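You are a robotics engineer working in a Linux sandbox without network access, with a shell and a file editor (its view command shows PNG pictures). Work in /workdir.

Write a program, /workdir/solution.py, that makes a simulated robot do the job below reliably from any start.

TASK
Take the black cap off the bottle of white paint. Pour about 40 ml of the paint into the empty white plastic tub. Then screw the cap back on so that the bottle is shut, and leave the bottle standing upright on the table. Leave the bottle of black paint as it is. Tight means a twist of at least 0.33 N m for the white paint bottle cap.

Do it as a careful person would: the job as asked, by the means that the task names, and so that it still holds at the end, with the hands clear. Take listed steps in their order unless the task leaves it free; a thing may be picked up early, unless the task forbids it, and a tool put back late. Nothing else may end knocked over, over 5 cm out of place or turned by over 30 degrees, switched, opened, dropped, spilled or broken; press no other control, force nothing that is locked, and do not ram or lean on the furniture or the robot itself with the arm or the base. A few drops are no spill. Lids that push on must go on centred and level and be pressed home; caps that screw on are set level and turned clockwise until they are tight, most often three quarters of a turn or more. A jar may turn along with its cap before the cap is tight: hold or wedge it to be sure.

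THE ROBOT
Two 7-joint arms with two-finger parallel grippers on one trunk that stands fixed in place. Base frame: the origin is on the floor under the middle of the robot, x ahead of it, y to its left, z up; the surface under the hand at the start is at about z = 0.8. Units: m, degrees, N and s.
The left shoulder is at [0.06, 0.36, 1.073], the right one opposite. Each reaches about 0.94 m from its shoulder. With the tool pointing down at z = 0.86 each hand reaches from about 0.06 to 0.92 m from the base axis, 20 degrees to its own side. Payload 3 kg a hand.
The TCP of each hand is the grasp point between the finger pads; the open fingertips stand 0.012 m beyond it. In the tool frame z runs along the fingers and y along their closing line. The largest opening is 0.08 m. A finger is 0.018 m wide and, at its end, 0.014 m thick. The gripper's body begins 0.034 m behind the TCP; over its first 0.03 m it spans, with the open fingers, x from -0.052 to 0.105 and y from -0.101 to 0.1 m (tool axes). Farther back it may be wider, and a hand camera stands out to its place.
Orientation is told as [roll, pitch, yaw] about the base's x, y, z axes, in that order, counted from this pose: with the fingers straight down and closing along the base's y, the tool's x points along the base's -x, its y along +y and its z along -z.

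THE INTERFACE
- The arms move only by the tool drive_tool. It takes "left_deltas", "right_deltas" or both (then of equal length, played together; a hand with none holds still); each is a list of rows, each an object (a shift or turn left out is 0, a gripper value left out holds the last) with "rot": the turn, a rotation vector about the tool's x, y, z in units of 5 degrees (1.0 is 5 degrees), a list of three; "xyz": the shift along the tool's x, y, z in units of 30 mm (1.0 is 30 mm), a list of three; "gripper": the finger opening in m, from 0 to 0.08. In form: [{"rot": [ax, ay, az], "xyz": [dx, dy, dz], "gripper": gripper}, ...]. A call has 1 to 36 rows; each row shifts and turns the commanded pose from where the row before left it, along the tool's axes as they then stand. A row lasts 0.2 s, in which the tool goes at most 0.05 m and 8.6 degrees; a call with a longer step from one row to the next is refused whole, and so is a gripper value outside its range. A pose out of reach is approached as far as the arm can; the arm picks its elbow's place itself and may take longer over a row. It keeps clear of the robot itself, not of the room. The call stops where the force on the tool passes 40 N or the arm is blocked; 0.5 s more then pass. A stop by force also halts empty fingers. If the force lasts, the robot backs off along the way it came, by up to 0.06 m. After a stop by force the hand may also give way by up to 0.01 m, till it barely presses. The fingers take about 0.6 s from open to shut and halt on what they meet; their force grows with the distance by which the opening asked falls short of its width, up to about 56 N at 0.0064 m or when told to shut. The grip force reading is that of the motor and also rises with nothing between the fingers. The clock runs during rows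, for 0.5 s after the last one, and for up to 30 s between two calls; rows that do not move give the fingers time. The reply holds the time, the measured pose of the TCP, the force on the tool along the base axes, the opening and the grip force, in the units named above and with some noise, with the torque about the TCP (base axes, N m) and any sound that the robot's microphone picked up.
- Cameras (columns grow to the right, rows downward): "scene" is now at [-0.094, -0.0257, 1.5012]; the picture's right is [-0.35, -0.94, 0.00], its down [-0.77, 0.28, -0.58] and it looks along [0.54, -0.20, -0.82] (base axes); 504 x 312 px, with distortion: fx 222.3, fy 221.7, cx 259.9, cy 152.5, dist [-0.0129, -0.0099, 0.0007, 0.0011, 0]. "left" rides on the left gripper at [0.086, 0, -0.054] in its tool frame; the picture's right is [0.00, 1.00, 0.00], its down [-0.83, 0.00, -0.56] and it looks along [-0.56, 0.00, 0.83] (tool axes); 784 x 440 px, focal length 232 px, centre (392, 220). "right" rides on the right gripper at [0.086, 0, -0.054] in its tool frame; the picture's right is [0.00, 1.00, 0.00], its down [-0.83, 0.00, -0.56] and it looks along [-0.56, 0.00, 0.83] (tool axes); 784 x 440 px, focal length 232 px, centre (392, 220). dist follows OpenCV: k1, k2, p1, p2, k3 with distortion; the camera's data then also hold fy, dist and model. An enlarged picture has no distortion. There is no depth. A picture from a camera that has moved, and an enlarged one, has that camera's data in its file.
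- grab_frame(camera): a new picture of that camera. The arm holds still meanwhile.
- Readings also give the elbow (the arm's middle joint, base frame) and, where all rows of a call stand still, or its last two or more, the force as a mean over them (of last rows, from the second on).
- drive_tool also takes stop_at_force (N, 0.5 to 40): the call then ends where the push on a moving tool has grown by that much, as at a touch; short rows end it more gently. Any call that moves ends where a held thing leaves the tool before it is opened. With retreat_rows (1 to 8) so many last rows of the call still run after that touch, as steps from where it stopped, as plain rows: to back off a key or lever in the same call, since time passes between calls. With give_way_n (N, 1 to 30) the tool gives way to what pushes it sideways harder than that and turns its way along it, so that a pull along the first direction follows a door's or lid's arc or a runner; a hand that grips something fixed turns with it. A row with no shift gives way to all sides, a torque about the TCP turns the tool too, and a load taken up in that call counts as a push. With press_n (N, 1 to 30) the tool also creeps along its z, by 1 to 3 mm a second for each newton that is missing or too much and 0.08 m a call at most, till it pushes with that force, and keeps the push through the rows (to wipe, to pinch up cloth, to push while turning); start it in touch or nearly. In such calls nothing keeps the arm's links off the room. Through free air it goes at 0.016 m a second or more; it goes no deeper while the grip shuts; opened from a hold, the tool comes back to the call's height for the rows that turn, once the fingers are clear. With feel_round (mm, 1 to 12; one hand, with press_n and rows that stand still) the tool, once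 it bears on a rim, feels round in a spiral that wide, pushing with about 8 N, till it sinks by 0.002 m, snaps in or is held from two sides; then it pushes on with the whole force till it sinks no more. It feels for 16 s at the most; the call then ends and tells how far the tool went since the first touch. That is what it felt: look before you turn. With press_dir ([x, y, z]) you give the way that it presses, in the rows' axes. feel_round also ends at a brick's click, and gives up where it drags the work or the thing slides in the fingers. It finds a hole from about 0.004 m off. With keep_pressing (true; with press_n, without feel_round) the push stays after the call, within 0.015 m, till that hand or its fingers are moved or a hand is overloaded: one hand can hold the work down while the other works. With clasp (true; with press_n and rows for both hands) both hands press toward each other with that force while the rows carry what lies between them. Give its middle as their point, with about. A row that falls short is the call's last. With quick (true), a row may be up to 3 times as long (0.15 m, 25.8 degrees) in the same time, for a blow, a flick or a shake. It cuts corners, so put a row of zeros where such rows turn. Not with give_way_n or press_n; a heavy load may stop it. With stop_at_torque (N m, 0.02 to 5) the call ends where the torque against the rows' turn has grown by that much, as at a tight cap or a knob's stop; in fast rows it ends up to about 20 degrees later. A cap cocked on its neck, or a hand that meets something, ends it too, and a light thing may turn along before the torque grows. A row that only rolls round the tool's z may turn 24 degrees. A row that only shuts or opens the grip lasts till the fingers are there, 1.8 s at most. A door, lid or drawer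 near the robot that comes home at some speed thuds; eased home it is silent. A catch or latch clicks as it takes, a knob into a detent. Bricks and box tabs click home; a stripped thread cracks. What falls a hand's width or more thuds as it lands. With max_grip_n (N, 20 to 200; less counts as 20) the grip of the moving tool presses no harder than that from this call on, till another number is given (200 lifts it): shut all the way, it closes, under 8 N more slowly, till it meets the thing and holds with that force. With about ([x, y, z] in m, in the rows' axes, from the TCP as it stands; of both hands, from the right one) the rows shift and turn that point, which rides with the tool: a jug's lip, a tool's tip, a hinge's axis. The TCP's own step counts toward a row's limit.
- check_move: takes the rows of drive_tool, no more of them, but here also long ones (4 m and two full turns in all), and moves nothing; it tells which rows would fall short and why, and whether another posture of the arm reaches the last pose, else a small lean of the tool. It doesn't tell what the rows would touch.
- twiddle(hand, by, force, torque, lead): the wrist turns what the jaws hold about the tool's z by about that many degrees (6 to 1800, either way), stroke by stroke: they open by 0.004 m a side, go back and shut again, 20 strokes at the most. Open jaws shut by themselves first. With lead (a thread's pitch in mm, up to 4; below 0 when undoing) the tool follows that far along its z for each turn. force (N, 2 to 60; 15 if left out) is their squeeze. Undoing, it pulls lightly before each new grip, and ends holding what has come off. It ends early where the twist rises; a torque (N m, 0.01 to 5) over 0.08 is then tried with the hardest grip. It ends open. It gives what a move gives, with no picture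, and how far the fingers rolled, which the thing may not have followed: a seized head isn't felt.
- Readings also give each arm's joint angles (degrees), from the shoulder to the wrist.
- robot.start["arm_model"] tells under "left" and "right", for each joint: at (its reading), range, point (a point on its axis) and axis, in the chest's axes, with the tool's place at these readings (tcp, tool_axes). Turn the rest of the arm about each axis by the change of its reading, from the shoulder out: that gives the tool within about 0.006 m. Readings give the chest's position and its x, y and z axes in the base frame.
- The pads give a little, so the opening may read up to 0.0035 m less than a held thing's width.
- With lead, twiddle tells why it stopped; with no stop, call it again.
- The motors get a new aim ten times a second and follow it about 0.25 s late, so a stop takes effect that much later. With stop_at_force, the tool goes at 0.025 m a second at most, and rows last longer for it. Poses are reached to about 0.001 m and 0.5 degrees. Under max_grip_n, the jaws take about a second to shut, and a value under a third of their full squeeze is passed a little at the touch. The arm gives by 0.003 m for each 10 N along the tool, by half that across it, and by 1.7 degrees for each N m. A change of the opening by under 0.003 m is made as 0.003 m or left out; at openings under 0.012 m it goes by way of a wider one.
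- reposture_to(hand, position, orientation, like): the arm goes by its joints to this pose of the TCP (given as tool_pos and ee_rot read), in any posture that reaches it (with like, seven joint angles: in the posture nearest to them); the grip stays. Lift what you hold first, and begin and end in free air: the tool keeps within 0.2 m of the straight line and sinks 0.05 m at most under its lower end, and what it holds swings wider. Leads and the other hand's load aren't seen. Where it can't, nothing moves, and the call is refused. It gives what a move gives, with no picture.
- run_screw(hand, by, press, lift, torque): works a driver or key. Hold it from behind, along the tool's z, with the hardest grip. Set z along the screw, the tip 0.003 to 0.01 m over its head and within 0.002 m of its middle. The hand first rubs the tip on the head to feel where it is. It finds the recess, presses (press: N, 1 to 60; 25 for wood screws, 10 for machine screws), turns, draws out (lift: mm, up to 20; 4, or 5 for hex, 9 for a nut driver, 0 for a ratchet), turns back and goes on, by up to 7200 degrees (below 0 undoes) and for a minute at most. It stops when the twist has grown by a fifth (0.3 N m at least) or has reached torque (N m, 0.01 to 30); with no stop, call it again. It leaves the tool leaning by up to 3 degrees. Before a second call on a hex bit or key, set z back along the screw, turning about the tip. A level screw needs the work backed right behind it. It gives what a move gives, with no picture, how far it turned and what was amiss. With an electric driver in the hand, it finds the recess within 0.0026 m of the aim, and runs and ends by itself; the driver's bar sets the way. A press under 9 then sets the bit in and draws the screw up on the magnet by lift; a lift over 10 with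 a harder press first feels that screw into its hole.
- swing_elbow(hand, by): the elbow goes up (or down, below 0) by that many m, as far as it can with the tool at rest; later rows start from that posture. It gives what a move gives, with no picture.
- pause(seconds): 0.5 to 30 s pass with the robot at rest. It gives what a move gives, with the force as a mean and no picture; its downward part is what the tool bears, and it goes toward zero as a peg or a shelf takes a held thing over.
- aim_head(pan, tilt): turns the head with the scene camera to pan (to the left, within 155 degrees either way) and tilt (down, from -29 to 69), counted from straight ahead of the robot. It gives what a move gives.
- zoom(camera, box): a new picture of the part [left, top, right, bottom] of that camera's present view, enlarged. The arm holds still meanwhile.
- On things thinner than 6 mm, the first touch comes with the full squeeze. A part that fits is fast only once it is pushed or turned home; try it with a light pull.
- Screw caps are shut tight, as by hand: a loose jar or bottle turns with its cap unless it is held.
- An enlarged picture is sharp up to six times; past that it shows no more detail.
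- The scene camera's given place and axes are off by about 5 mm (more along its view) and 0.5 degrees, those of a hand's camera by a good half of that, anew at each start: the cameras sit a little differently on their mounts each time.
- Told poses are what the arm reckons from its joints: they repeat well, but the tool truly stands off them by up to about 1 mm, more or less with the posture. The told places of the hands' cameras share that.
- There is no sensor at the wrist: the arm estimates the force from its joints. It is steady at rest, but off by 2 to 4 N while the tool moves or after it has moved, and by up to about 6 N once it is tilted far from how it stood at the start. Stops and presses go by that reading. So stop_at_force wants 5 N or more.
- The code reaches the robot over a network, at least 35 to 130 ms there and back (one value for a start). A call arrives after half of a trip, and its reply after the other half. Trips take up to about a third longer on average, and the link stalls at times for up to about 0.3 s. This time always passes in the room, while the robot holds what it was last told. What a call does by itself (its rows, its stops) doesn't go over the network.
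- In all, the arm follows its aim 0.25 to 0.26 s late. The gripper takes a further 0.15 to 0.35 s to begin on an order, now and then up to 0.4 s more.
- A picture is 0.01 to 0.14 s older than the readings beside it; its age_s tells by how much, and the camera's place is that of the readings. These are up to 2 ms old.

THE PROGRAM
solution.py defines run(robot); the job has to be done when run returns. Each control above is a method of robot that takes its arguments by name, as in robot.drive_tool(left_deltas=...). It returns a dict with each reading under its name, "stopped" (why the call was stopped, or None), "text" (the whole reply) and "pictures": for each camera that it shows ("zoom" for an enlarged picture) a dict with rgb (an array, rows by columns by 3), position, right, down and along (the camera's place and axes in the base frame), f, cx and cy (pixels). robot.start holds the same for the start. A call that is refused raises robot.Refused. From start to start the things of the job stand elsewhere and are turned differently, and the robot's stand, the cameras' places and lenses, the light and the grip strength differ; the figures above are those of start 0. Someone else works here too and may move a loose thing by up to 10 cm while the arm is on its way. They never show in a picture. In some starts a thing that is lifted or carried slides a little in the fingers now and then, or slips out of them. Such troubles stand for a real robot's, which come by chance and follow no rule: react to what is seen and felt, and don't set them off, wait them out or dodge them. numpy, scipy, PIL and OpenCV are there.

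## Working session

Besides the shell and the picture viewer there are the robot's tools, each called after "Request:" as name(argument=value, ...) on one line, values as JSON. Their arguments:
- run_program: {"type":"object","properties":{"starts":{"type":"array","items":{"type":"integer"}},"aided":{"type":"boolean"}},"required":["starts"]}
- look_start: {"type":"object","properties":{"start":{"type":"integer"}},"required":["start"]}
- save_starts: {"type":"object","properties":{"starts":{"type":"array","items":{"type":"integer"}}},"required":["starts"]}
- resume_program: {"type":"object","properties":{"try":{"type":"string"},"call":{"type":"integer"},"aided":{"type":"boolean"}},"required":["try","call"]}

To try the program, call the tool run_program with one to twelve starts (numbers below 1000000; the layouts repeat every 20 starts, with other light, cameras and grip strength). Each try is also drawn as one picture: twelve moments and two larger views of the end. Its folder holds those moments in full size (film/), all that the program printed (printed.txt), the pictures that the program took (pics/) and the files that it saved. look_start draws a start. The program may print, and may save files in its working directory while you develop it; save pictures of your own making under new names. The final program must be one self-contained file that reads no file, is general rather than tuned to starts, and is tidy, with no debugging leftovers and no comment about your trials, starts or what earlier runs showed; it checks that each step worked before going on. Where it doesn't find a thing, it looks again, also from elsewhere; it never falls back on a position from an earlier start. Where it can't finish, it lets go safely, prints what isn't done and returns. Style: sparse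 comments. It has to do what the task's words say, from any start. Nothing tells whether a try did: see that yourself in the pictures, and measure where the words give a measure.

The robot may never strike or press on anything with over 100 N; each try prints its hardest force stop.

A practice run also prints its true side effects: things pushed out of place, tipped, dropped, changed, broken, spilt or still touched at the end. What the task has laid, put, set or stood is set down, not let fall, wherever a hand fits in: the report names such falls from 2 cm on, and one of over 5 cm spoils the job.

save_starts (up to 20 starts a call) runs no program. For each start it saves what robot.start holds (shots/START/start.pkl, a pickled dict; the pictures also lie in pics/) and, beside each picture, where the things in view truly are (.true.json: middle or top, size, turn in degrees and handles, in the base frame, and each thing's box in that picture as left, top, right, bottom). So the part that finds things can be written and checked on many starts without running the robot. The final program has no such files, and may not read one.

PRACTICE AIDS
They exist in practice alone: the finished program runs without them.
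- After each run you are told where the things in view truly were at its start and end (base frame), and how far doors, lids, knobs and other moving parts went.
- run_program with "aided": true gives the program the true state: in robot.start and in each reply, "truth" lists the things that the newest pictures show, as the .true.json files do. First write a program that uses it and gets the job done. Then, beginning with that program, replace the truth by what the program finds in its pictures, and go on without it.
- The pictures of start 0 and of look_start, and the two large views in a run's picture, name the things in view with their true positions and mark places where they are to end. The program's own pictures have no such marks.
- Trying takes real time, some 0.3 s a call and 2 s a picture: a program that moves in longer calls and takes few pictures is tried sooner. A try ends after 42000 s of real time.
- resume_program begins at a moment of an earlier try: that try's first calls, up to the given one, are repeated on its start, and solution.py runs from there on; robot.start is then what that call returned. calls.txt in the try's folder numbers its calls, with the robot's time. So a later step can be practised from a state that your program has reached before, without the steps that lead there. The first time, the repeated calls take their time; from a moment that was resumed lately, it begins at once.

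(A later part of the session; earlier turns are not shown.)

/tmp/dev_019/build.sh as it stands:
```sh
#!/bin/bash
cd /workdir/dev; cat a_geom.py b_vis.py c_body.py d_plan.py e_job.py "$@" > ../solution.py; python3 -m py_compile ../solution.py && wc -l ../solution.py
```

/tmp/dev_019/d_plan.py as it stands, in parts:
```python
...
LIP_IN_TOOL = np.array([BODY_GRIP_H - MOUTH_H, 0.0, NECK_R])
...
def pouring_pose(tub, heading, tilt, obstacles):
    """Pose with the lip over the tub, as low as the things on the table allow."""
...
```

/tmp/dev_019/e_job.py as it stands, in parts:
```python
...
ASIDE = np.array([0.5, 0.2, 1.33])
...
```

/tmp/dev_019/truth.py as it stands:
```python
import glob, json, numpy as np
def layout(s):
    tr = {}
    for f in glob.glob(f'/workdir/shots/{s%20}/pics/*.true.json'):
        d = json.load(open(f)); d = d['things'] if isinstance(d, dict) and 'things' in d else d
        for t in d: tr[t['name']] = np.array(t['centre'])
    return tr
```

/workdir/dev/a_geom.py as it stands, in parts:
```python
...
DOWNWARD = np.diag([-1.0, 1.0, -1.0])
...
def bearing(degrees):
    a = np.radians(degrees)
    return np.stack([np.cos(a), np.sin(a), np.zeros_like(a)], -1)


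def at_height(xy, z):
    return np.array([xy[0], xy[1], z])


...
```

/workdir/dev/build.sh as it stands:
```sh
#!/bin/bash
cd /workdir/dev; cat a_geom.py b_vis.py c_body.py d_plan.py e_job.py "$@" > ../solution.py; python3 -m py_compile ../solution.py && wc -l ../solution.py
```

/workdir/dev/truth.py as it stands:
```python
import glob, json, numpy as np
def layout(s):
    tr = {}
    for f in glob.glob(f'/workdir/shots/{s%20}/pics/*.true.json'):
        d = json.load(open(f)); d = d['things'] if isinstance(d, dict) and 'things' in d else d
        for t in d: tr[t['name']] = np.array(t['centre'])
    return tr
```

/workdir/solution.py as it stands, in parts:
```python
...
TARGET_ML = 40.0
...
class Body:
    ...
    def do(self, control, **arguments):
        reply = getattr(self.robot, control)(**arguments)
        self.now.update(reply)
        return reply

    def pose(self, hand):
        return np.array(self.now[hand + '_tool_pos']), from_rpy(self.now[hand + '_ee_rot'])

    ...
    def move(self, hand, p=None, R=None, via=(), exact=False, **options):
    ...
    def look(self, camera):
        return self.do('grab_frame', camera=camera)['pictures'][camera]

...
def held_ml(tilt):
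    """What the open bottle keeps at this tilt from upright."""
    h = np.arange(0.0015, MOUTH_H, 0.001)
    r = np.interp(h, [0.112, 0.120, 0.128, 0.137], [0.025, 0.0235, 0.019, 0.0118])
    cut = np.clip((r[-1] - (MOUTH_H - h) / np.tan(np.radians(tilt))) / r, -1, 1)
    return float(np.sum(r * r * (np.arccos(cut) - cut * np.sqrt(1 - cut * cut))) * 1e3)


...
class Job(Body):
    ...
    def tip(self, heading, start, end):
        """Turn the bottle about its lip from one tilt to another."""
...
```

```bash
cd /workdir; sed -n 55,72p runs/019_start110/calls.txt; grep -E "measure|search|truth|plan_" runs/019_start110/log.txt | cut -c1-130 | head -50; python3 - <<'E'
import sys; sys.path.insert(0,'dev')
from truth import *
print(layout(110))
E
```

```text
55 85.9 s grab_frame
56 87.9 s drive_tool
57 88.0 s grab_frame
58 90.1 s drive_tool
59 90.2 s grab_frame
60 92.2 s drive_tool
61 92.4 s grab_frame
62 95.9 s drive_tool
63 98.1 s drive_tool
64 101.0 s drive_tool
65 104.0 s drive_tool
66 104.1 s grab_frame
67 105.8 s drive_tool
68 106.0 s zoom
69 108.9 s pause
70 109.0 s zoom
71 110.2 s drive_tool
72 112.8 s pause
   truth white paint bottle [0.603 0.169 0.878]
   truth used mixing tub [ 0.49  -0.114  0.854]
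   truth black paint bottle [ 0.576 -0.228  0.878]
   truth white paint bottle cap [0.603 0.169 0.951]
   truth black paint bottle cap [ 0.576 -0.228  0.951]
   search (white_bottle_score ({} {} {} {}) ((0.24 -0.3) (0.82 0.44)) ()) -> ([600. 172.   0.] 0.9039)
   search (tub_score ({} {} {} {}) ((0.28 -0.62) (0.9 0.2))) -> ([ 484. -112.    0.] 0.9494)
   search (black_bottle_score ({} {} {} {}) ((0.28 -0.62) (0.9 0.2))) -> ([ 576. -232.    0.] 0.9767)
   plan_heading ({} [ 484. -112.    0.] ([ 576. -232.    0.]) <>) -> 75
   search (tub_score ({}) ([ 364. -232.] [604.   8.])) -> ([ 484. -116.    0.] 0.8958)
   measure call 70 ml 0.0 tilt 49.8 model 251 rim ([ 484.3 -116.2  908. ] 0.8435) floor 4.5 t 108.9 w 0.0292 0.0485 tle/r [-17   0
   measure call 73 ml 0.0 tilt 54.8 model 247 rim ([ 484.7 -115.9  908. ] 0.8381) floor 4.5 t 112.8 w 0.0292 0.0485 tle/r [-17   0
   measure call 76 ml 0.0 tilt 59.7 model 241 rim ([ 484.2 -116.2  908. ] 0.8401) floor 4.5 t 116.8 w 0.0292 0.0485 tle/r [-17   0
   measure call 79 ml 0.0 tilt 64.9 model 231 rim ([ 484.6 -115.8  908. ] 0.8428) floor 4.5 t 120.8 w 0.0292 0.0485 tle/r [-17   0
   measure call 82 ml 0.0 tilt 68.4 model 222 rim ([ 484.2 -116.2  908. ] 0.8392) floor 4.5 t 124.8 w 0.0292 0.0485 tle/r [-17   0
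   measure call 85 ml 0.0 tilt 70.8 model 214 rim ([ 484.3 -116.2  908. ] 0.8434) floor 4.5 t 128.8 w 0.0292 0.0485 tle/r [-17   0
   measure call 88 ml 0.0 tilt 72.6 model 206 rim ([ 484.7 -115.8  908. ] 0.8461) floor 4.5 t 132.8 w 0.0292 0.0485 tle/r [-17   0
   measure call 91 ml 0.0 tilt 74.5 model 196 rim ([ 484.3 -116.1  908. ] 0.8429) floor 4.5 t 136.7 w 0.0292 0.0485 tle/r [-17   0
   measure call 94 ml 0.0 tilt 75.5 model 190 rim ([ 484.2 -116.1  908. ] 0.8439) floor 4.5 t 140.7 w 0.0292 0.0485 tle/r [-17   0
   measure call 97 ml 0.0 tilt 76.8 model 180 rim ([ 484.7 -115.7  908. ] 0.8384) floor 4.5 t 144.8 w 0.0292 0.0485 tle/r [-17   1
   measure call 100 ml 0.0 tilt 77.6 model 173 rim ([ 484.2 -116.1  908. ] 0.8386) floor 4.5 t 148.8 w 0.0292 0.0485 tle/r [-17   
   measure call 103 ml 0.0 tilt 78.4 model 166 rim ([ 484.3 -116.1  908. ] 0.8376) floor 4.5 t 152.8 w 0.0292 0.0485 tle/r [-17   
   measure call 106 ml 0.0 tilt 79.2 model 158 rim ([ 484.3 -116.   908. ] 0.8418) floor 4.5 t 157.0 w 0.0292 0.0485 tle/r [-17   
   measure call 109 ml 0.0 tilt 80.2 model 149 rim ([ 484.7 -115.6  908. ] 0.8292) floor 4.5 t 161.1 w 0.0292 0.0485 tle/r [-17   
   measure call 112 ml 0.0 tilt 80.8 model 143 rim ([ 484.6 -115.7  908. ] 0.8322) floor 4.5 t 165.1 w 0.0292 0.0485 tle/r [-17   
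   measure call 115 ml 3.7 tilt 81.6 model 135 rim ([ 484.7 -115.7  908. ] 0.8134) floor 4.5 t 169.1 w 0.0292 0.0485 tle/r [-17   
   measure call 118 ml 8.8 tilt 82.6 model 124 rim ([ 484.5 -115.7  908. ] 0.8185) floor 4.5 t 173.1 w 0.0292 0.0485 tle/r [-17   
   measure call 121 ml 12.1 tilt 82.6 model 124 rim ([ 484.2 -116.4  908. ] 0.811) floor 4.5 t 177.0 w 0.0292 0.0485 tle/r [-17   
   measure call 124 ml 16.2 tilt 83.1 model 119 rim ([ 484.5 -115.6  908. ] 0.8129) floor 4.5 t 181.0 w 0.0292 0.0485 tle/r [-17  
   measure call 127 ml 18.3 tilt 83.6 model 114 rim ([ 484.6 -115.5  908. ] 0.8138) floor 4.5 t 185.0 w 0.0292 0.0485 tle/r [-17  
   measure call 130 ml 20.5 tilt 83.6 model 114 rim ([ 484.2 -116.3  908. ] 0.8084) floor 4.5 t 189.2 w 0.0292 0.0485 tle/r [-17  
   measure call 133 ml 22.0 tilt 84.1 model 109 rim ([ 484.5 -115.6  908. ] 0.8019) floor 4.5 t 193.3 w 0.0292 0.0485 tle/r [-17  
   measure call 136 ml 24.8 tilt 84.1 model 109 rim ([ 484.6 -115.5  908. ] 0.804) floor 4.5 t 197.4 w 0.0292 0.0485 tle/r [-17   
   measure call 139 ml 25.9 tilt 84.6 model 104 rim ([ 484.6 -115.5  908. ] 0.801) floor 4.5 t 201.4 w 0.0292 0.0485 tle/r [-17   
   measure call 142 ml 25.9 tilt 84.6 model 104 rim ([ 484.6 -115.4  908. ] 0.8061) floor 4.5 t 205.4 w 0.0292 0.0485 tle/r [-17  
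   measure call 145 ml 27.0 tilt 84.6 model 104 rim ([ 484.6 -115.5  908. ] 0.8028) floor 4.5 t 209.5 w 0.0292 0.0485 tle/r [-17  
   measure call 148 ml 27.5 tilt 85.1 model 99 rim ([ 484.6 -115.5  908. ] 0.8078) floor 4.5 t 213.5 w 0.0292 0.0485 tle/r [-17   
   measure call 151 ml 27.5 tilt 85.1 model 99 rim ([ 484.6 -115.5  908. ] 0.8071) floor 4.5 t 217.5 w 0.0292 0.0485 tle/r [-17   
   measure call 154 ml 28.1 tilt 85.1 model 99 rim ([ 484.6 -115.4  908. ] 0.8045) floor 4.5 t 221.5 w 0.0292 0.0485 tle/r [-17   
   measure call 157 ml 28.1 tilt 85.1 model 99 rim ([ 484.6 -115.4  908. ] 0.796) floor 4.5 t 225.6 w 0.0292 0.0485 tle/r [-17   0
   measure call 160 ml 22.0 tilt 85.6 model 94 rim ([ 484.6 -115.4  908. ] 0.8066) floor 4.5 t 229.6 w 0.0292 0.0485 tle/r [-17   
   measure call 163 ml 40.0 tilt 85.6 model 94 rim ([ 484.6 -115.4  908. ] 0.8071) floor 4.5 t 233.7 w 0.0292 0.0485 tle/r [-17   
   measure call 167 ml 41.0 tilt 80.1 model 150 rim ([ 483.9 -115.4  908. ] 0.8133) floor 4.5 t 239.4 w 0.0292 0.0485 tle/r [-17  
{'white paint bottle': array([0.603, 0.169, 0.878]), 'used mixing tub': array([ 0.49 , -0.114,  0.854]), 'black paint bottle': array([ 0.576, -0.228,  0.878]), 'black paint bottle cap': array([ 0.576, -0.228,  0.951]), 'white paint bottle cap': array([0.603, 0.169, 0.951]), 'empty paper cup': array([0.705, 0.45 , 0.839])}
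```

```bash
cd /workdir; cat > dev/x2.py <<'E'


def run(robot):
    job = Job(robot)
    ML = [0]*15 + [3.7, 8.8, 12.1, 16.2, 18.3, 20.5, 22, 24.8, 25.9, 25.9, 27, 27.5, 27.5, 28.1, 28.1, 22]
    job.tub, job.obstacles, heading = np.array([0.484, -0.112, 0]), [np.array([0.576, -0.232, 0])], 75
    p, R = job.pose('right')
    job.move('right', p + [-0.11, 0.02, 0], R, speed=0.05)
    tilt, before = job.tip(heading, 35, 50), 0
    for ml in ML:
        job.do('pause', seconds=3)
        coming, before = max(0, ml - before), ml
        step = np.clip(0.3 * (TARGET_ML - ml - 2 * coming) - 2, 1.5, 8)
        tilt = job.tip(heading, tilt, tilt + min(5.0, step / (held_ml(tilt) - held_ml(tilt + 1))))
        print(ml, np.degrees(np.arccos(-job.pose('right')[1][2, 0])))
    job.do('pause', seconds=3)
    tilt = job.tip(heading, tilt, tilt - 6)
    job.do('pause', seconds=3)
    job.look('left')
    job.tip(heading, tilt, 35)
E
dev/build.sh x2.py; cp runs/019_start110/solution.py /tmp/sol019.py
```

```text
798 ../solution.py
```

Request:
resume_program(try="runs/019_start110", call=66, aided=true)

```text
start 110: the program ran to its end; ended at 266 s after 69 calls; force stops 0; side effects: spilled 42 ml or g; white bottle is still touched; white bottle/cap is still touched; something was spilt; picture: runs/020_start110/film.png
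truly, at the start (base frame, m): white paint bottle middle [0.603, 0.169, 0.878], turned -17.0 degrees; used mixing tub middle [0.49, -0.114, 0.854], turned 101.0 degrees; black paint bottle middle [0.576, -0.228, 0.878], turned -100.0 degrees; black paint bottle cap middle [0.576, -0.228, 0.951], turned -100.0 degrees; white paint bottle cap middle [0.603, 0.169, 0.951], turned -17.0 degrees; upturned paper cup middle [0.822, 0.014, 0.839], turned 87.0 degrees; empty paper cup middle [0.69, 0.35, 0.839], turned -90.0 degrees; empty paper cup middle [0.705, 0.45, 0.839], turned -20.0 degrees; foam brush middle [0.725, 0.074, 0.809], turned -130.0 degrees; empty paper cup middle [0.815, 0.41, 0.839], turned 50.0 degrees
truly, at the end (base frame, m): white paint bottle middle [0.357, -0.158, 1.007], turned -28.0 degrees; used mixing tub middle [0.49, -0.114, 0.854], turned 101.0 degrees; black paint bottle middle [0.576, -0.228, 0.878], turned -100.0 degrees; white paint bottle cap middle [0.438, 0.034, 1.088], turned -88.0 degrees; black paint bottle cap middle [0.576, -0.228, 0.951], turned -100.0 degrees; foam brush middle [0.725, 0.074, 0.809], turned -130.0 degrees
0 55.10000000000001
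0 59.99999999999999
0 64.9
0 68.3
0 70.60000000000001
0 72.89999999999999
0 74.2
0 75.4
0 76.7
0 77.5
0 78.3
0 79.10000000000001
0 80.00000000000001
0 80.8
0 81.7
3.7 82.10000000000001
8.8 82.69999999999999
12.1 83.2
16.2 83.7
18.3 83.7
20.5 84.2
22 84.2
24.8 84.2
25.9 84.7
25.9 84.7
27 84.7
27.5 85.2
27.5 85.2
28.1 85.2
28.1 85.7
22 85.7
```

```bash
cd /workdir; cat > dev/x2.py <<'E'


def run(robot):
    job = Job(robot)
    p, R = job.pose('right')
    tilt = np.degrees(np.arccos(-R[2, 0]))
    heading = np.degrees(np.arctan2(-R[1, 0], -R[0, 0]))
    lip = p + R @ LIP_IN_TOOL
    job.tub = at_height(lip, 0) + 0.012 * bearing(heading)
    job.obstacles = [job.tub]
    print(tilt, heading, job.tub)
    job.move('left', ASIDE, DOWNWARD)
    job.move('right', *pouring_pose(job.tub, heading, 35, job.obstacles), spin=20)
    job.tub = np.array([0.37, job.tub[1], 0]) if job.tub[0] < 0.58 else job.tub - [0.15, 0, 0]
    job.obstacles = [job.tub]
    job.move('right', *pouring_pose(job.tub, heading, 35, job.obstacles), speed=0.05)
    job.tip(heading, 35, 80)
    for t in range(80, 120, 5):
        job.tip(heading, t, t + 5)
        job.do('pause', seconds=2)
    job.do('pause', seconds=15)
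    print(np.degrees(np.arccos(-job.pose('right')[1][2, 0])))
    job.tip(heading, 120, 35)
E
dev/build.sh x2.py; for s in 113 116 115 112; do echo $s; grep measure runs/019_start$s/log.txt | sed -n '1p;$p' | cut -c1-70; done
```

```text
801 ../solution.py
113
   measure call 68 ml 0.0 tilt 50.0 model 251 rim ([ 550.7 -240.3  908
   measure call 175 ml 52.4 tilt 78.7 model 163 rim ([ 550.7 -240.   9
116
   measure call 64 ml 0.0 tilt 50.1 model 251 rim ([ 589.5 -265.3  908
   measure call 158 ml 44.3 tilt 79.5 model 155 rim ([ 590.4 -265.5  9
115
   measure call 66 ml 0.0 tilt 49.9 model 251 rim ([ 615.9 -163.5  908
   measure call 142 ml 39.4 tilt 74.7 model 195 rim ([ 616.5 -163.   9
112
   measure call 69 ml 0.0 tilt 50.0 model 251 rim ([503. -55. 908.] 0.
   measure call 154 ml 43.7 tilt 78.5 model 165 rim ([503.  -54.9 908.
```

Request:
resume_program(try="runs/019_start110", call=66)

```text
start 110: the program ran to its end; ended at 168 s after 24 calls; force stops 0; side effects: spilled 183 ml or g; white bottle is still touched; white bottle/cap is still touched; something was spilt; picture: runs/021_start110/film.png
truly, at the start (base frame, m): white paint bottle middle [0.603, 0.169, 0.878], turned -17.0 degrees; used mixing tub middle [0.49, -0.114, 0.854], turned 101.0 degrees; black paint bottle middle [0.576, -0.228, 0.878], turned -100.0 degrees; black paint bottle cap middle [0.576, -0.228, 0.951], turned -100.0 degrees; white paint bottle cap middle [0.603, 0.169, 0.951], turned -17.0 degrees; upturned paper cup middle [0.822, 0.014, 0.839], turned 87.0 degrees; empty paper cup middle [0.69, 0.35, 0.839], turned -90.0 degrees; empty paper cup middle [0.705, 0.45, 0.839], turned -20.0 degrees; foam brush middle [0.725, 0.074, 0.809],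 turned -130.0 degrees; empty paper cup middle [0.815, 0.41, 0.839], turned 50.0 degrees
truly, at the end (base frame, m): white paint bottle middle [0.357, -0.178, 1.009], turned -28.0 degrees; used mixing tub middle [0.49, -0.114, 0.854], turned 101.0 degrees; black paint bottle middle [0.576, -0.228, 0.878], turned -100.0 degrees; white paint bottle cap middle [0.5, 0.2, 1.325], turned -147.0 degrees; black paint bottle cap middle [0.576, -0.228, 0.951], turned -100.0 degrees
34.699999999999996 75.50000000000001 [ 0.48398739 -0.11159304  0.        ]
119.89999999999999
```

Request:
resume_program(try="runs/019_start110", call=167)

```text
start 110: the program crashed; ended at 251 s after 5 calls; force stops 0; side effects: white bottle is still touched; white bottle/cap is still touched; picture: runs/022_start110/film.png
truly, at the start (base frame, m): white paint bottle middle [0.603, 0.169, 0.878], turned -17.0 degrees; used mixing tub middle [0.49, -0.114, 0.854], turned 101.0 degrees; black paint bottle middle [0.576, -0.228, 0.878], turned -100.0 degrees; black paint bottle cap middle [0.576, -0.228, 0.951], turned -100.0 degrees; white paint bottle cap middle [0.603, 0.169, 0.951], turned -17.0 degrees; upturned paper cup middle [0.822, 0.014, 0.839], turned 87.0 degrees; empty paper cup middle [0.69, 0.35, 0.839], turned -90.0 degrees; empty paper cup middle [0.705, 0.45, 0.839], turned -20.0 degrees; foam brush middle [0.725, 0.074, 0.809], turned -130.0 degrees; empty paper cup middle [0.815, 0.41, 0.839], turned 50.0 degrees
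truly, at the end (base frame, m): white paint bottle middle [0.359, -0.178, 1.007], turned -29.0 degrees; used mixing tub middle [0.49, -0.114, 0.854], turned 101.0 degrees; black paint bottle middle [0.576, -0.228, 0.878], turned -100.0 degrees; white paint bottle cap middle [0.5, 0.2, 1.325], turned -147.0 degrees; black paint bottle cap middle [0.576, -0.228, 0.951], turned -100.0 degrees
80.10000000000001 74.89999999999999 [ 0.48446581 -0.11079639  0.        ]
Traceback (most recent call last):
  File "solution.py", line 794, in run
    job.move('right', *pouring_pose(job.tub, heading, 35, job.obstacles), speed=0.05)
    ~~~~~~~~^^^^^^^^^^^^^^^^^^^^^^^^^^^^^^^^^^^^^^^^^^^^^^^^^^^^^^^^^^^^^^^^^^^^^^^^^
  File "solution.py", line 345, in move
    raise GiveUp(f'the {hand} hand did not get where it should ({stopped})')
<run_path>.GiveUp: the right hand did not get where it should (None)
```

```bash
cd /workdir; sed -i "s/    job.move('right', \*pouring_pose(job.tub, heading, 35, job.obstacles), speed=0.05)/    job.follow('right', [pouring_pose(job.tub, heading, 35, job.obstacles)], speed=0.05)\n    print(job.off_by('right', *pouring_pose(job.tub, heading, 35, job.obstacles)), job.joints('right'))/" dev/x2.py; cat dev/x2.py; dev/build.sh x2.py
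```

```text
def run(robot):
    job = Job(robot)
    p, R = job.pose('right')
    tilt = np.degrees(np.arccos(-R[2, 0]))
    heading = np.degrees(np.arctan2(-R[1, 0], -R[0, 0]))
    lip = p + R @ LIP_IN_TOOL
    job.tub = at_height(lip, 0) + 0.012 * bearing(heading)
    job.obstacles = [job.tub]
    print(tilt, heading, job.tub)
    job.move('left', ASIDE, DOWNWARD)
    job.move('right', *pouring_pose(job.tub, heading, 35, job.obstacles), spin=20)
    job.tub = np.array([0.37, job.tub[1], 0]) if job.tub[0] < 0.58 else job.tub - [0.15, 0, 0]
    job.obstacles = [job.tub]
    job.follow('right', [pouring_pose(job.tub, heading, 35, job.obstacles)], speed=0.05)
    print(job.off_by('right', *pouring_pose(job.tub, heading, 35, job.obstacles)), job.joints('right'))
    job.tip(heading, 35, 80)
    for t in range(80, 120, 5):
        job.tip(heading, t, t + 5)
        job.do('pause', seconds=2)
    job.do('pause', seconds=15)
    print(np.degrees(np.arccos(-job.pose('right')[1][2, 0])))
    job.tip(heading, 120, 35)
802 ../solution.py
```

Request:
resume_program(try="runs/019_start110", call=167)

```text
start 110: the program ran to its end; ended at 304 s after 22 calls; force stops 0; side effects: spilled 144 ml or g; white bottle is still touched; white bottle/cap is still touched; something was spilt; picture: runs/023_start110/film.png
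truly, at the start (base frame, m): white paint bottle middle [0.603, 0.169, 0.878], turned -17.0 degrees; used mixing tub middle [0.49, -0.114, 0.854], turned 101.0 degrees; black paint bottle middle [0.576, -0.228, 0.878], turned -100.0 degrees; black paint bottle cap middle [0.576, -0.228, 0.951], turned -100.0 degrees; white paint bottle cap middle [0.603, 0.169, 0.951], turned -17.0 degrees; upturned paper cup middle [0.822, 0.014, 0.839], turned 87.0 degrees; empty paper cup middle [0.69, 0.35, 0.839], turned -90.0 degrees; empty paper cup middle [0.705, 0.45, 0.839], turned -20.0 degrees; foam brush middle [0.725, 0.074, 0.809], turned -130.0 degrees; empty paper cup middle [0.815, 0.41, 0.839], turned 50.0 degrees
truly, at the end (base frame, m): white paint bottle middle [0.36, -0.177, 1.007], turned -28.0 degrees; used mixing tub middle [0.49, -0.114, 0.854], turned 101.0 degrees; black paint bottle middle [0.576, -0.228, 0.878], turned -100.0 degrees; white paint bottle cap middle [0.5, 0.2, 1.325], turned -150.0 degrees; black paint bottle cap middle [0.576, -0.228, 0.951], turned -100.0 degrees
80.10000000000001 74.89999999999999 [ 0.48446581 -0.11079639  0.        ]
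(np.float64(0.006529168726377006), np.float64(0.280812242825532)) [  -5.7  -39.6   21.6  173.7   89.6   58.2 -124.7]
119.5
```

```bash
cd /workdir; for s in 107 110 111 112 113 114 115 116 117 118 119; do echo "== $s"; grep -E "call .*(press_n|drive_tool \[\])" runs/019_start$s/log.txt | sed -E 's/.* yaw (-?[0-9]+) F (\[[^]]*\]) Tz ([-0-9.]+) ([-0-9.]+)(.*)/\1:\3\/\4/' | tr '\n' ' '; echo; grep -E "^(tighten|screw_home)" runs/019_start$s/log.txt | cut -c1-40 | tr '\n' ' '; echo; done
```

```text
== 107
-107:-0.07/-0.73 -191:-0.05/-0.79 -194:0.58/-1.33 
tighten (0.51) -> 0.82 | t 247.3 w 0.029 screw_home (0.51) -> True | t 247.3 w 0. 
== 110
-107:0.07/0.18 -194:0.08/0.22 -197:0.76/-0.43 -201:0.69/-0.35 -204:1.32/-0.99 
tighten (0.02) -> 0.97 | t 282.9 w 0.029 screw_home (0.02) -> True | t 282.9 w 0. 
== 111
-110:-0.14/-0.31 -195:-0.14/-0.32 -198:0.42/-0.89 -203:0.52/-0.91 -207:1.15/-1.42 
tighten (0.33) -> 1.09 | t 390.7 w 0.029 screw_home (0.33) -> True | t 390.7 w 0. 
== 112
-110:-0.04/-0.06 -192:-0.07/0.1 -195:0.54/-0.65 -199:0.73/-0.66 -203:0.87/-0.85 
tighten (0.03) -> 0.82 | t 257.7 w 0.029 screw_home (0.03) -> True | t 257.7 w 0. 
== 113
-110:-0.11/0.07 -188:0.0/0.18 -191:0.37/-0.44 -195:0.62/-0.53 -199:0.66/-0.58 -203:0.87/-1.06 
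tighten (-0.06) -> 1.12 | t 301.3 w 0.02 screw_home (-0.06) -> True | t 301.3 w 0 
== 114
-110:0.04/0.54 -194:-0.07/0.82 -198:0.59/-0.28 
tighten (-0.67) -> 0.95 | t 287.7 w 0.02 screw_home (-0.67) -> True | t 287.7 w 0 
== 115
70:0.14/0.5 -110:-0.02/0.31 -195:-0.39/0.57 -198:0.6/-0.42 
tighten (-0.34) -> 0.76 | t 254.6 w 0.02 screw_home (-0.34) -> True | t 254.6 w 0 
== 116
70:-0.09/0.37 -110:0.07/0.25 -197:-0.22/0.54 -200:0.59/-0.25 -204:0.55/-0.25 -207:1.18/-0.81 
tighten (-0.29) -> 1.1 | t 276.2 w 0.029 screw_home (-0.29) -> True | t 276.2 w 0 
== 117
-110:0.01/-0.43 -194:-0.19/-0.53 -197:0.65/-1.28 -202:0.69/-1.29 
tighten (0.53) -> 0.76 | t 263.5 w 0.029 screw_home (0.53) -> True | t 263.5 w 0. 
== 118
-107:0.04/0.09 -193:-0.02/0.11 -196:0.78/-0.47 -201:0.7/-0.49 -204:1.16/-1.14 
tighten (-0.12) -> 1.26 | t 266.8 w 0.02 screw_home (-0.12) -> True | t 266.8 w 0 
== 119
-107:0.0/0.11 -192:-0.44/0.49 -195:0.49/-0.47 -200:0.48/-0.55 -204:0.58/-0.46 -207:1.13/-1.02 
tighten (-0.17) -> 1.19 | t 264.6 w 0.02 screw_home (-0.17) -> True | t 264.6 w 0 
```

```bash
cd /workdir; cut -c1-230 runs/018_start107/log.txt | head -40; grep -E "^(grip|stand|put_back|locate_ring|recap)" runs/019_start115/log.txt | tail -9 | cut -c1-230
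```

```text
   truth white paint bottle [0.602 0.28  0.878]
   truth used mixing tub [ 0.689 -0.152  0.854]
   truth black paint bottle [ 0.69  -0.313  0.878]
   truth white paint bottle cap [0.602 0.28  0.951]
   truth black paint bottle cap [ 0.69  -0.313  0.951]
grip (left 0.08) -> 0.0799 | t 17.2 w 0.0799 0.0799 L [ 500.6  200.9 1329.7] yaw -0 F [-0.2, -1.4, -0.9] Tz -0.2 -0.62 
   search (white_bottle_score ({} {}) ()) -> ([596. 280.   0.] 0.6453)
   search (white_bottle_score ({} {} {}) ()) -> ([600. 280.   0.] 0.7281)
   fit_ring ({} [600. 280. 939.] 0.025) -> ([602.1 281.7 939. ] 0.9096)
   fit_ring ({} [602.1 281.7 939. ] 0.02) -> ([601.4 281.9 939. ] 0.8845)
   fit_ring ({} [602.1 281.7 939. ] 0.02) -> ([603.6 281.4 939. ] 0.9425)
   call 25 drive_tool [] t 32.1 w 0.0799 0.0799 L [602.3 282.3 971.9] yaw -180 F [0.9, 0.6, 0.2] Tz -0.01 -0.56  
   fit_ring ({} [603.6 281.4 939. ] 0.012) -> ([603.7 281.2 939. ] 0.9401)
grip (left 0 35) -> 0.03 | t 38.1 w 0.03 0.0799 tle/l [-1  1 78] t0 y139 cap/l [-1  1  4] t0 y139 L [602.7 281.4 955.7] yaw -180 F [0.3, -0.3, 1.1] Tz 0.0 -0.54 
   call 32 drive_tool [] t 41.5 w 0.0153 0.0799 tle/l [ -2   2 206] t1 y138 cap/l [ -1   3 132] t1 y138 L [ 602.1  281.2 1083.7] yaw -180 F [-1.5, 0.9, -0.1] Tz 0.11 -0.54 stopped in row 7 (left hand): the held thing left the tool
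lift_by_cap RAISED GiveUp('the left hand did not get where it should (stopped in row 7 (left hand): the held thing left the tool; the commanded pose is now the measured one)') t 41.5 w 0.0153 0.0799 tle/l [ -2   2 206] t1 y138 cap
pick_up RAISED GiveUp('the left hand did not get where it should (stopped in row 7 (left hand): the held thing left the tool; the commanded pose is now the measured one)') t 41.5 w 0.0153 0.0799 tle/l [ -2   2 206] t1 y138 cap/l [
locate_ring (70) -> None | t 227.7 w 0.0294 0.0486 tle/r [-14   0   1] t0 y77 cap/l [1 0 4] t0 y22 L [ 499.4    0.7 1209.1] yaw 70 F [0.3, 0.1, 0.6] Tz -0.09 0.21 
recap () -> None | t 254.6 w 0.0294 0.0486 tle/r [-14   0   1] t1 y76 cap/l [ 1 -1  4] t1 y113 L [ 501.6    0.7 1167.4] yaw -198 F [-0.3, -0.5, 0.2] Tz 0.6 -0.42 
grip (left 0.06) -> 0.0605 | t 256.1 w 0.0605 0.0486 tle/r [-13   1   1] t1 y76 L [ 501.6    0.8 1167.5] yaw -198 F [1.0, -0.3, 0.0] Tz 0.03 0.45 
locate_ring (-180) -> None | t 262.9 w 0.0605 0.0486 tle/r [-14   0   1] t1 y76 L [ 500.8    0.9 1204.8] yaw -180 F [1.4, -0.8, -0.4] Tz -0.13 0.51 
grip (left 0 35) -> 0.0301 | t 267.0 w 0.0301 0.0486 tle/r [-14   1   1] t1 y76 cap/l [-1  0  5] t1 y114 L [ 502.8    0.9 1167.9] yaw -180 F [-0.4, -0.6, 0.2] Tz -0.16 0.49 
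grip (right 0.08) -> 0.0794 | t 268.2 w 0.0301 0.0794 tle/l [-10   0  77] t8 y77 cap/l [0 0 4] t8 y115 L [ 501.5    0.5 1165.3] yaw -180 F [-2.5, 0.1, 0.2] Tz -0.02 0.1 
grip (left 0.06) -> 0.0598 | t 281.6 w 0.0598 0.0794 L [635.1 182.3 957.5] yaw -180 F [1.2, -0.4, 0.2] Tz -0.09 0.37 
stand ([635.8 182.5 939. ] 0.156) -> None | t 283.0 w 0.0598 0.0794 L [635.5 182.8 988.3] yaw -180 F [0.9, -1.5, -1.6] Tz -0.2 0.38 
put_back () -> None | t 285.3 w 0.0598 0.0794 L [ 636.2  181.7 1150.2] yaw -180 F [0.3, -0.9, -1.6] Tz 0.03 0.54 
```

```bash
cd /workdir; for s in 110 113 116 118 119; do echo "== $s"; grep -E "call .*(press_n|drive_tool \[\])" runs/019_start$s/log.txt | sed -E 's/ +call [0-9]+ drive_tool //; s/ F \[[^]]*\]//' | cut -c1-200; done
```

```text
== 110
['press_n', 'stop_at_torque'] t 274.3 w 0.0292 0.0485 tle/r [-17   0  -2] t1 y-16 cap/l [0 0 5] t1 y99 L [ 499.9   -4.5 1173.4] yaw -107 Tz 0.07 0.18  
['press_n', 'stop_at_torque'] t 279.8 w 0.0292 0.0485 tle/r [-17   0  -1] t1 y-16 cap/l [0 0 5] t1 y12 L [ 500.3   -3.6 1172.8] yaw -194 Tz 0.08 0.22 stopped in row 19 (left hand): the torque grew by 
[] t 281.2 w 0.0292 0.0485 tle/r [-16   0  -2] t1 y-17 cap/l [1 0 5] t1 y9 L [ 500.4   -3.7 1173.2] yaw -197 Tz 0.76 -0.43  
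[] t 282.1 w 0.0292 0.0485 tle/r [-17   0  -2] t1 y-17 cap/l [0 0 6] t1 y5 L [ 500.6   -3.8 1172.6] yaw -201 Tz 0.69 -0.35  
[] t 282.9 w 0.0292 0.0485 tle/r [-17   0  -1] t1 y-18 cap/l [ 0 -1  5] t1 y3 L [ 500.4   -3.5 1172.4] yaw -204 Tz 1.32 -0.99  
== 113
['press_n', 'stop_at_torque'] t 292.5 w 0.0294 0.0482 tle/r [-16   0   0] t0 y-18 cap/l [-1  1  6] t0 y96 L [ 500.5    0.1 1175.5] yaw -110 Tz -0.11 0.07  
['press_n', 'stop_at_torque'] t 297.7 w 0.0294 0.0482 tle/r [-16   0   1] t0 y-18 cap/l [0 0 6] t0 y18 L [ 501.    -0.4 1175. ] yaw -188 Tz 0.0 0.18 stopped in row 17 (left hand): the torque grew by t
[] t 298.5 w 0.0294 0.0482 tle/r [-16   0   1] t0 y-19 cap/l [0 0 6] t0 y15 L [ 501.1   -0.4 1175.1] yaw -191 Tz 0.37 -0.44  
[] t 299.4 w 0.0294 0.0482 tle/r [-16   0   1] t0 y-18 cap/l [0 0 6] t0 y11 L [ 501.2   -0.3 1175.1] yaw -195 Tz 0.62 -0.53  
[] t 300.2 w 0.0294 0.0482 tle/r [-17   0   1] t0 y-19 cap/l [0 0 6] t0 y7 L [ 501.2   -0.3 1175.3] yaw -199 Tz 0.66 -0.58  
[] t 301.3 w 0.0294 0.0482 tle/r [-16   0   0] t0 y-19 cap/l [-1  0  6] t0 y3 L [ 500.6   -0.3 1175.1] yaw -203 Tz 0.87 -1.06  
== 116
['press_n', 'feel_round'] t 260.4 w 0.0293 0.0486 tle/r [-18   1   0] t1 y-73 cap/l [1 1 5] t1 y-131 L [ 498.8   -0.6 1177. ] yaw 70 Tz -0.09 0.37 stopped in row 5 (left hand): it sank and bears again
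['press_n', 'stop_at_torque'] t 269.0 w 0.0293 0.0486 tle/r [-18   1   0] t0 y-73 cap/l [1 0 6] t1 y49 L [ 498.4   -1.5 1173.6] yaw -110 Tz 0.07 0.25  
['press_n', 'stop_at_torque'] t 273.5 w 0.0293 0.0484 tle/r [-18   0   1] t0 y-75 cap/l [1 0 5] t0 y-37 L [ 499.1    0.  1173.2] yaw -197 Tz -0.22 0.54 stopped in row 18 (left hand): the torque grew b
[] t 274.6 w 0.0293 0.0484 tle/r [-18   1   1] t0 y-76 cap/l [1 0 5] t0 y-40 L [ 499.2    0.  1173.1] yaw -200 Tz 0.59 -0.25  
[] t 275.4 w 0.0293 0.0484 tle/r [-18   1   0] t0 y-76 cap/l [0 0 6] t0 y-45 L [ 499.6    0.3 1172.5] yaw -204 Tz 0.55 -0.25  
[] t 276.2 w 0.0294 0.0485 tle/r [-18   0   0] t1 y-77 cap/l [0 0 6] t1 y-47 L [ 498.6    0.3 1172.8] yaw -207 Tz 1.18 -0.81  
== 118
['press_n', 'stop_at_torque'] t 259.3 w 0.0292 0.0485 tle/r [-16   0   0] t0 y-172 cap/l [0 0 6] t0 y-56 L [ 500.2    1.7 1174.7] yaw -107 Tz 0.04 0.09  
['press_n', 'stop_at_torque'] t 264.3 w 0.0292 0.0485 tle/r [-16   0   1] t0 y-172 cap/l [-1  0  5] t0 y-142 L [ 500.6    1.7 1173.1] yaw -193 Tz -0.02 0.11 stopped in row 19 (left hand): the torque g
[] t 265.3 w 0.0292 0.0485 tle/r [-17   0   1] t1 y-173 cap/l [-1  0  6] t1 y-146 L [ 500.8    2.  1172.6] yaw -196 Tz 0.78 -0.47  
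[] t 266.0 w 0.0292 0.0485 tle/r [-17   0   1] t1 y-173 cap/l [0 0 6] t1 y-150 L [ 500.9    2.1 1172.7] yaw -201 Tz 0.7 -0.49  
[] t 266.8 w 0.0292 0.0488 tle/r [-17   0   1] t1 y-174 cap/l [0 0 6] t1 y-153 L [ 501.1    2.1 1172.9] yaw -204 Tz 1.16 -1.14  
== 119
['press_n', 'stop_at_torque'] t 256.7 w 0.0293 0.0487 tle/r [-16   0   1] t0 y-10 cap/l [0 0 5] t0 y124 L [ 499.6    0.8 1173.8] yaw -107 Tz 0.0 0.11  
['press_n', 'stop_at_torque'] t 261.0 w 0.0293 0.0484 tle/r [-16   0   1] t0 y-12 cap/l [0 0 5] t0 y39 L [ 499.9    0.8 1172.8] yaw -192 Tz -0.44 0.49 stopped in row 19 (left hand): the torque grew by
[] t 262.0 w 0.0293 0.0484 tle/r [-16   0   1] t0 y-13 cap/l [0 0 5] t0 y36 L [ 500.1    1.1 1172.8] yaw -195 Tz 0.49 -0.47  
[] t 262.8 w 0.0293 0.0484 tle/r [-17   0   1] t0 y-13 cap/l [0 0 6] t0 y31 L [ 500.4    1.1 1172.6] yaw -200 Tz 0.48 -0.55  
[] t 263.5 w 0.0293 0.0484 tle/r [-17   0   1] t1 y-13 cap/l [0 0 5] t1 y27 L [ 499.7    1.3 1172.3] yaw -204 Tz 0.58 -0.46  
[] t 264.6 w 0.0296 0.0484 tle/r [-17   0   0] t0 y-15 cap/l [0 0 5] t0 y25 L [ 500.2    0.8 1172.5] yaw -207 Tz 1.13 -1.02  
```

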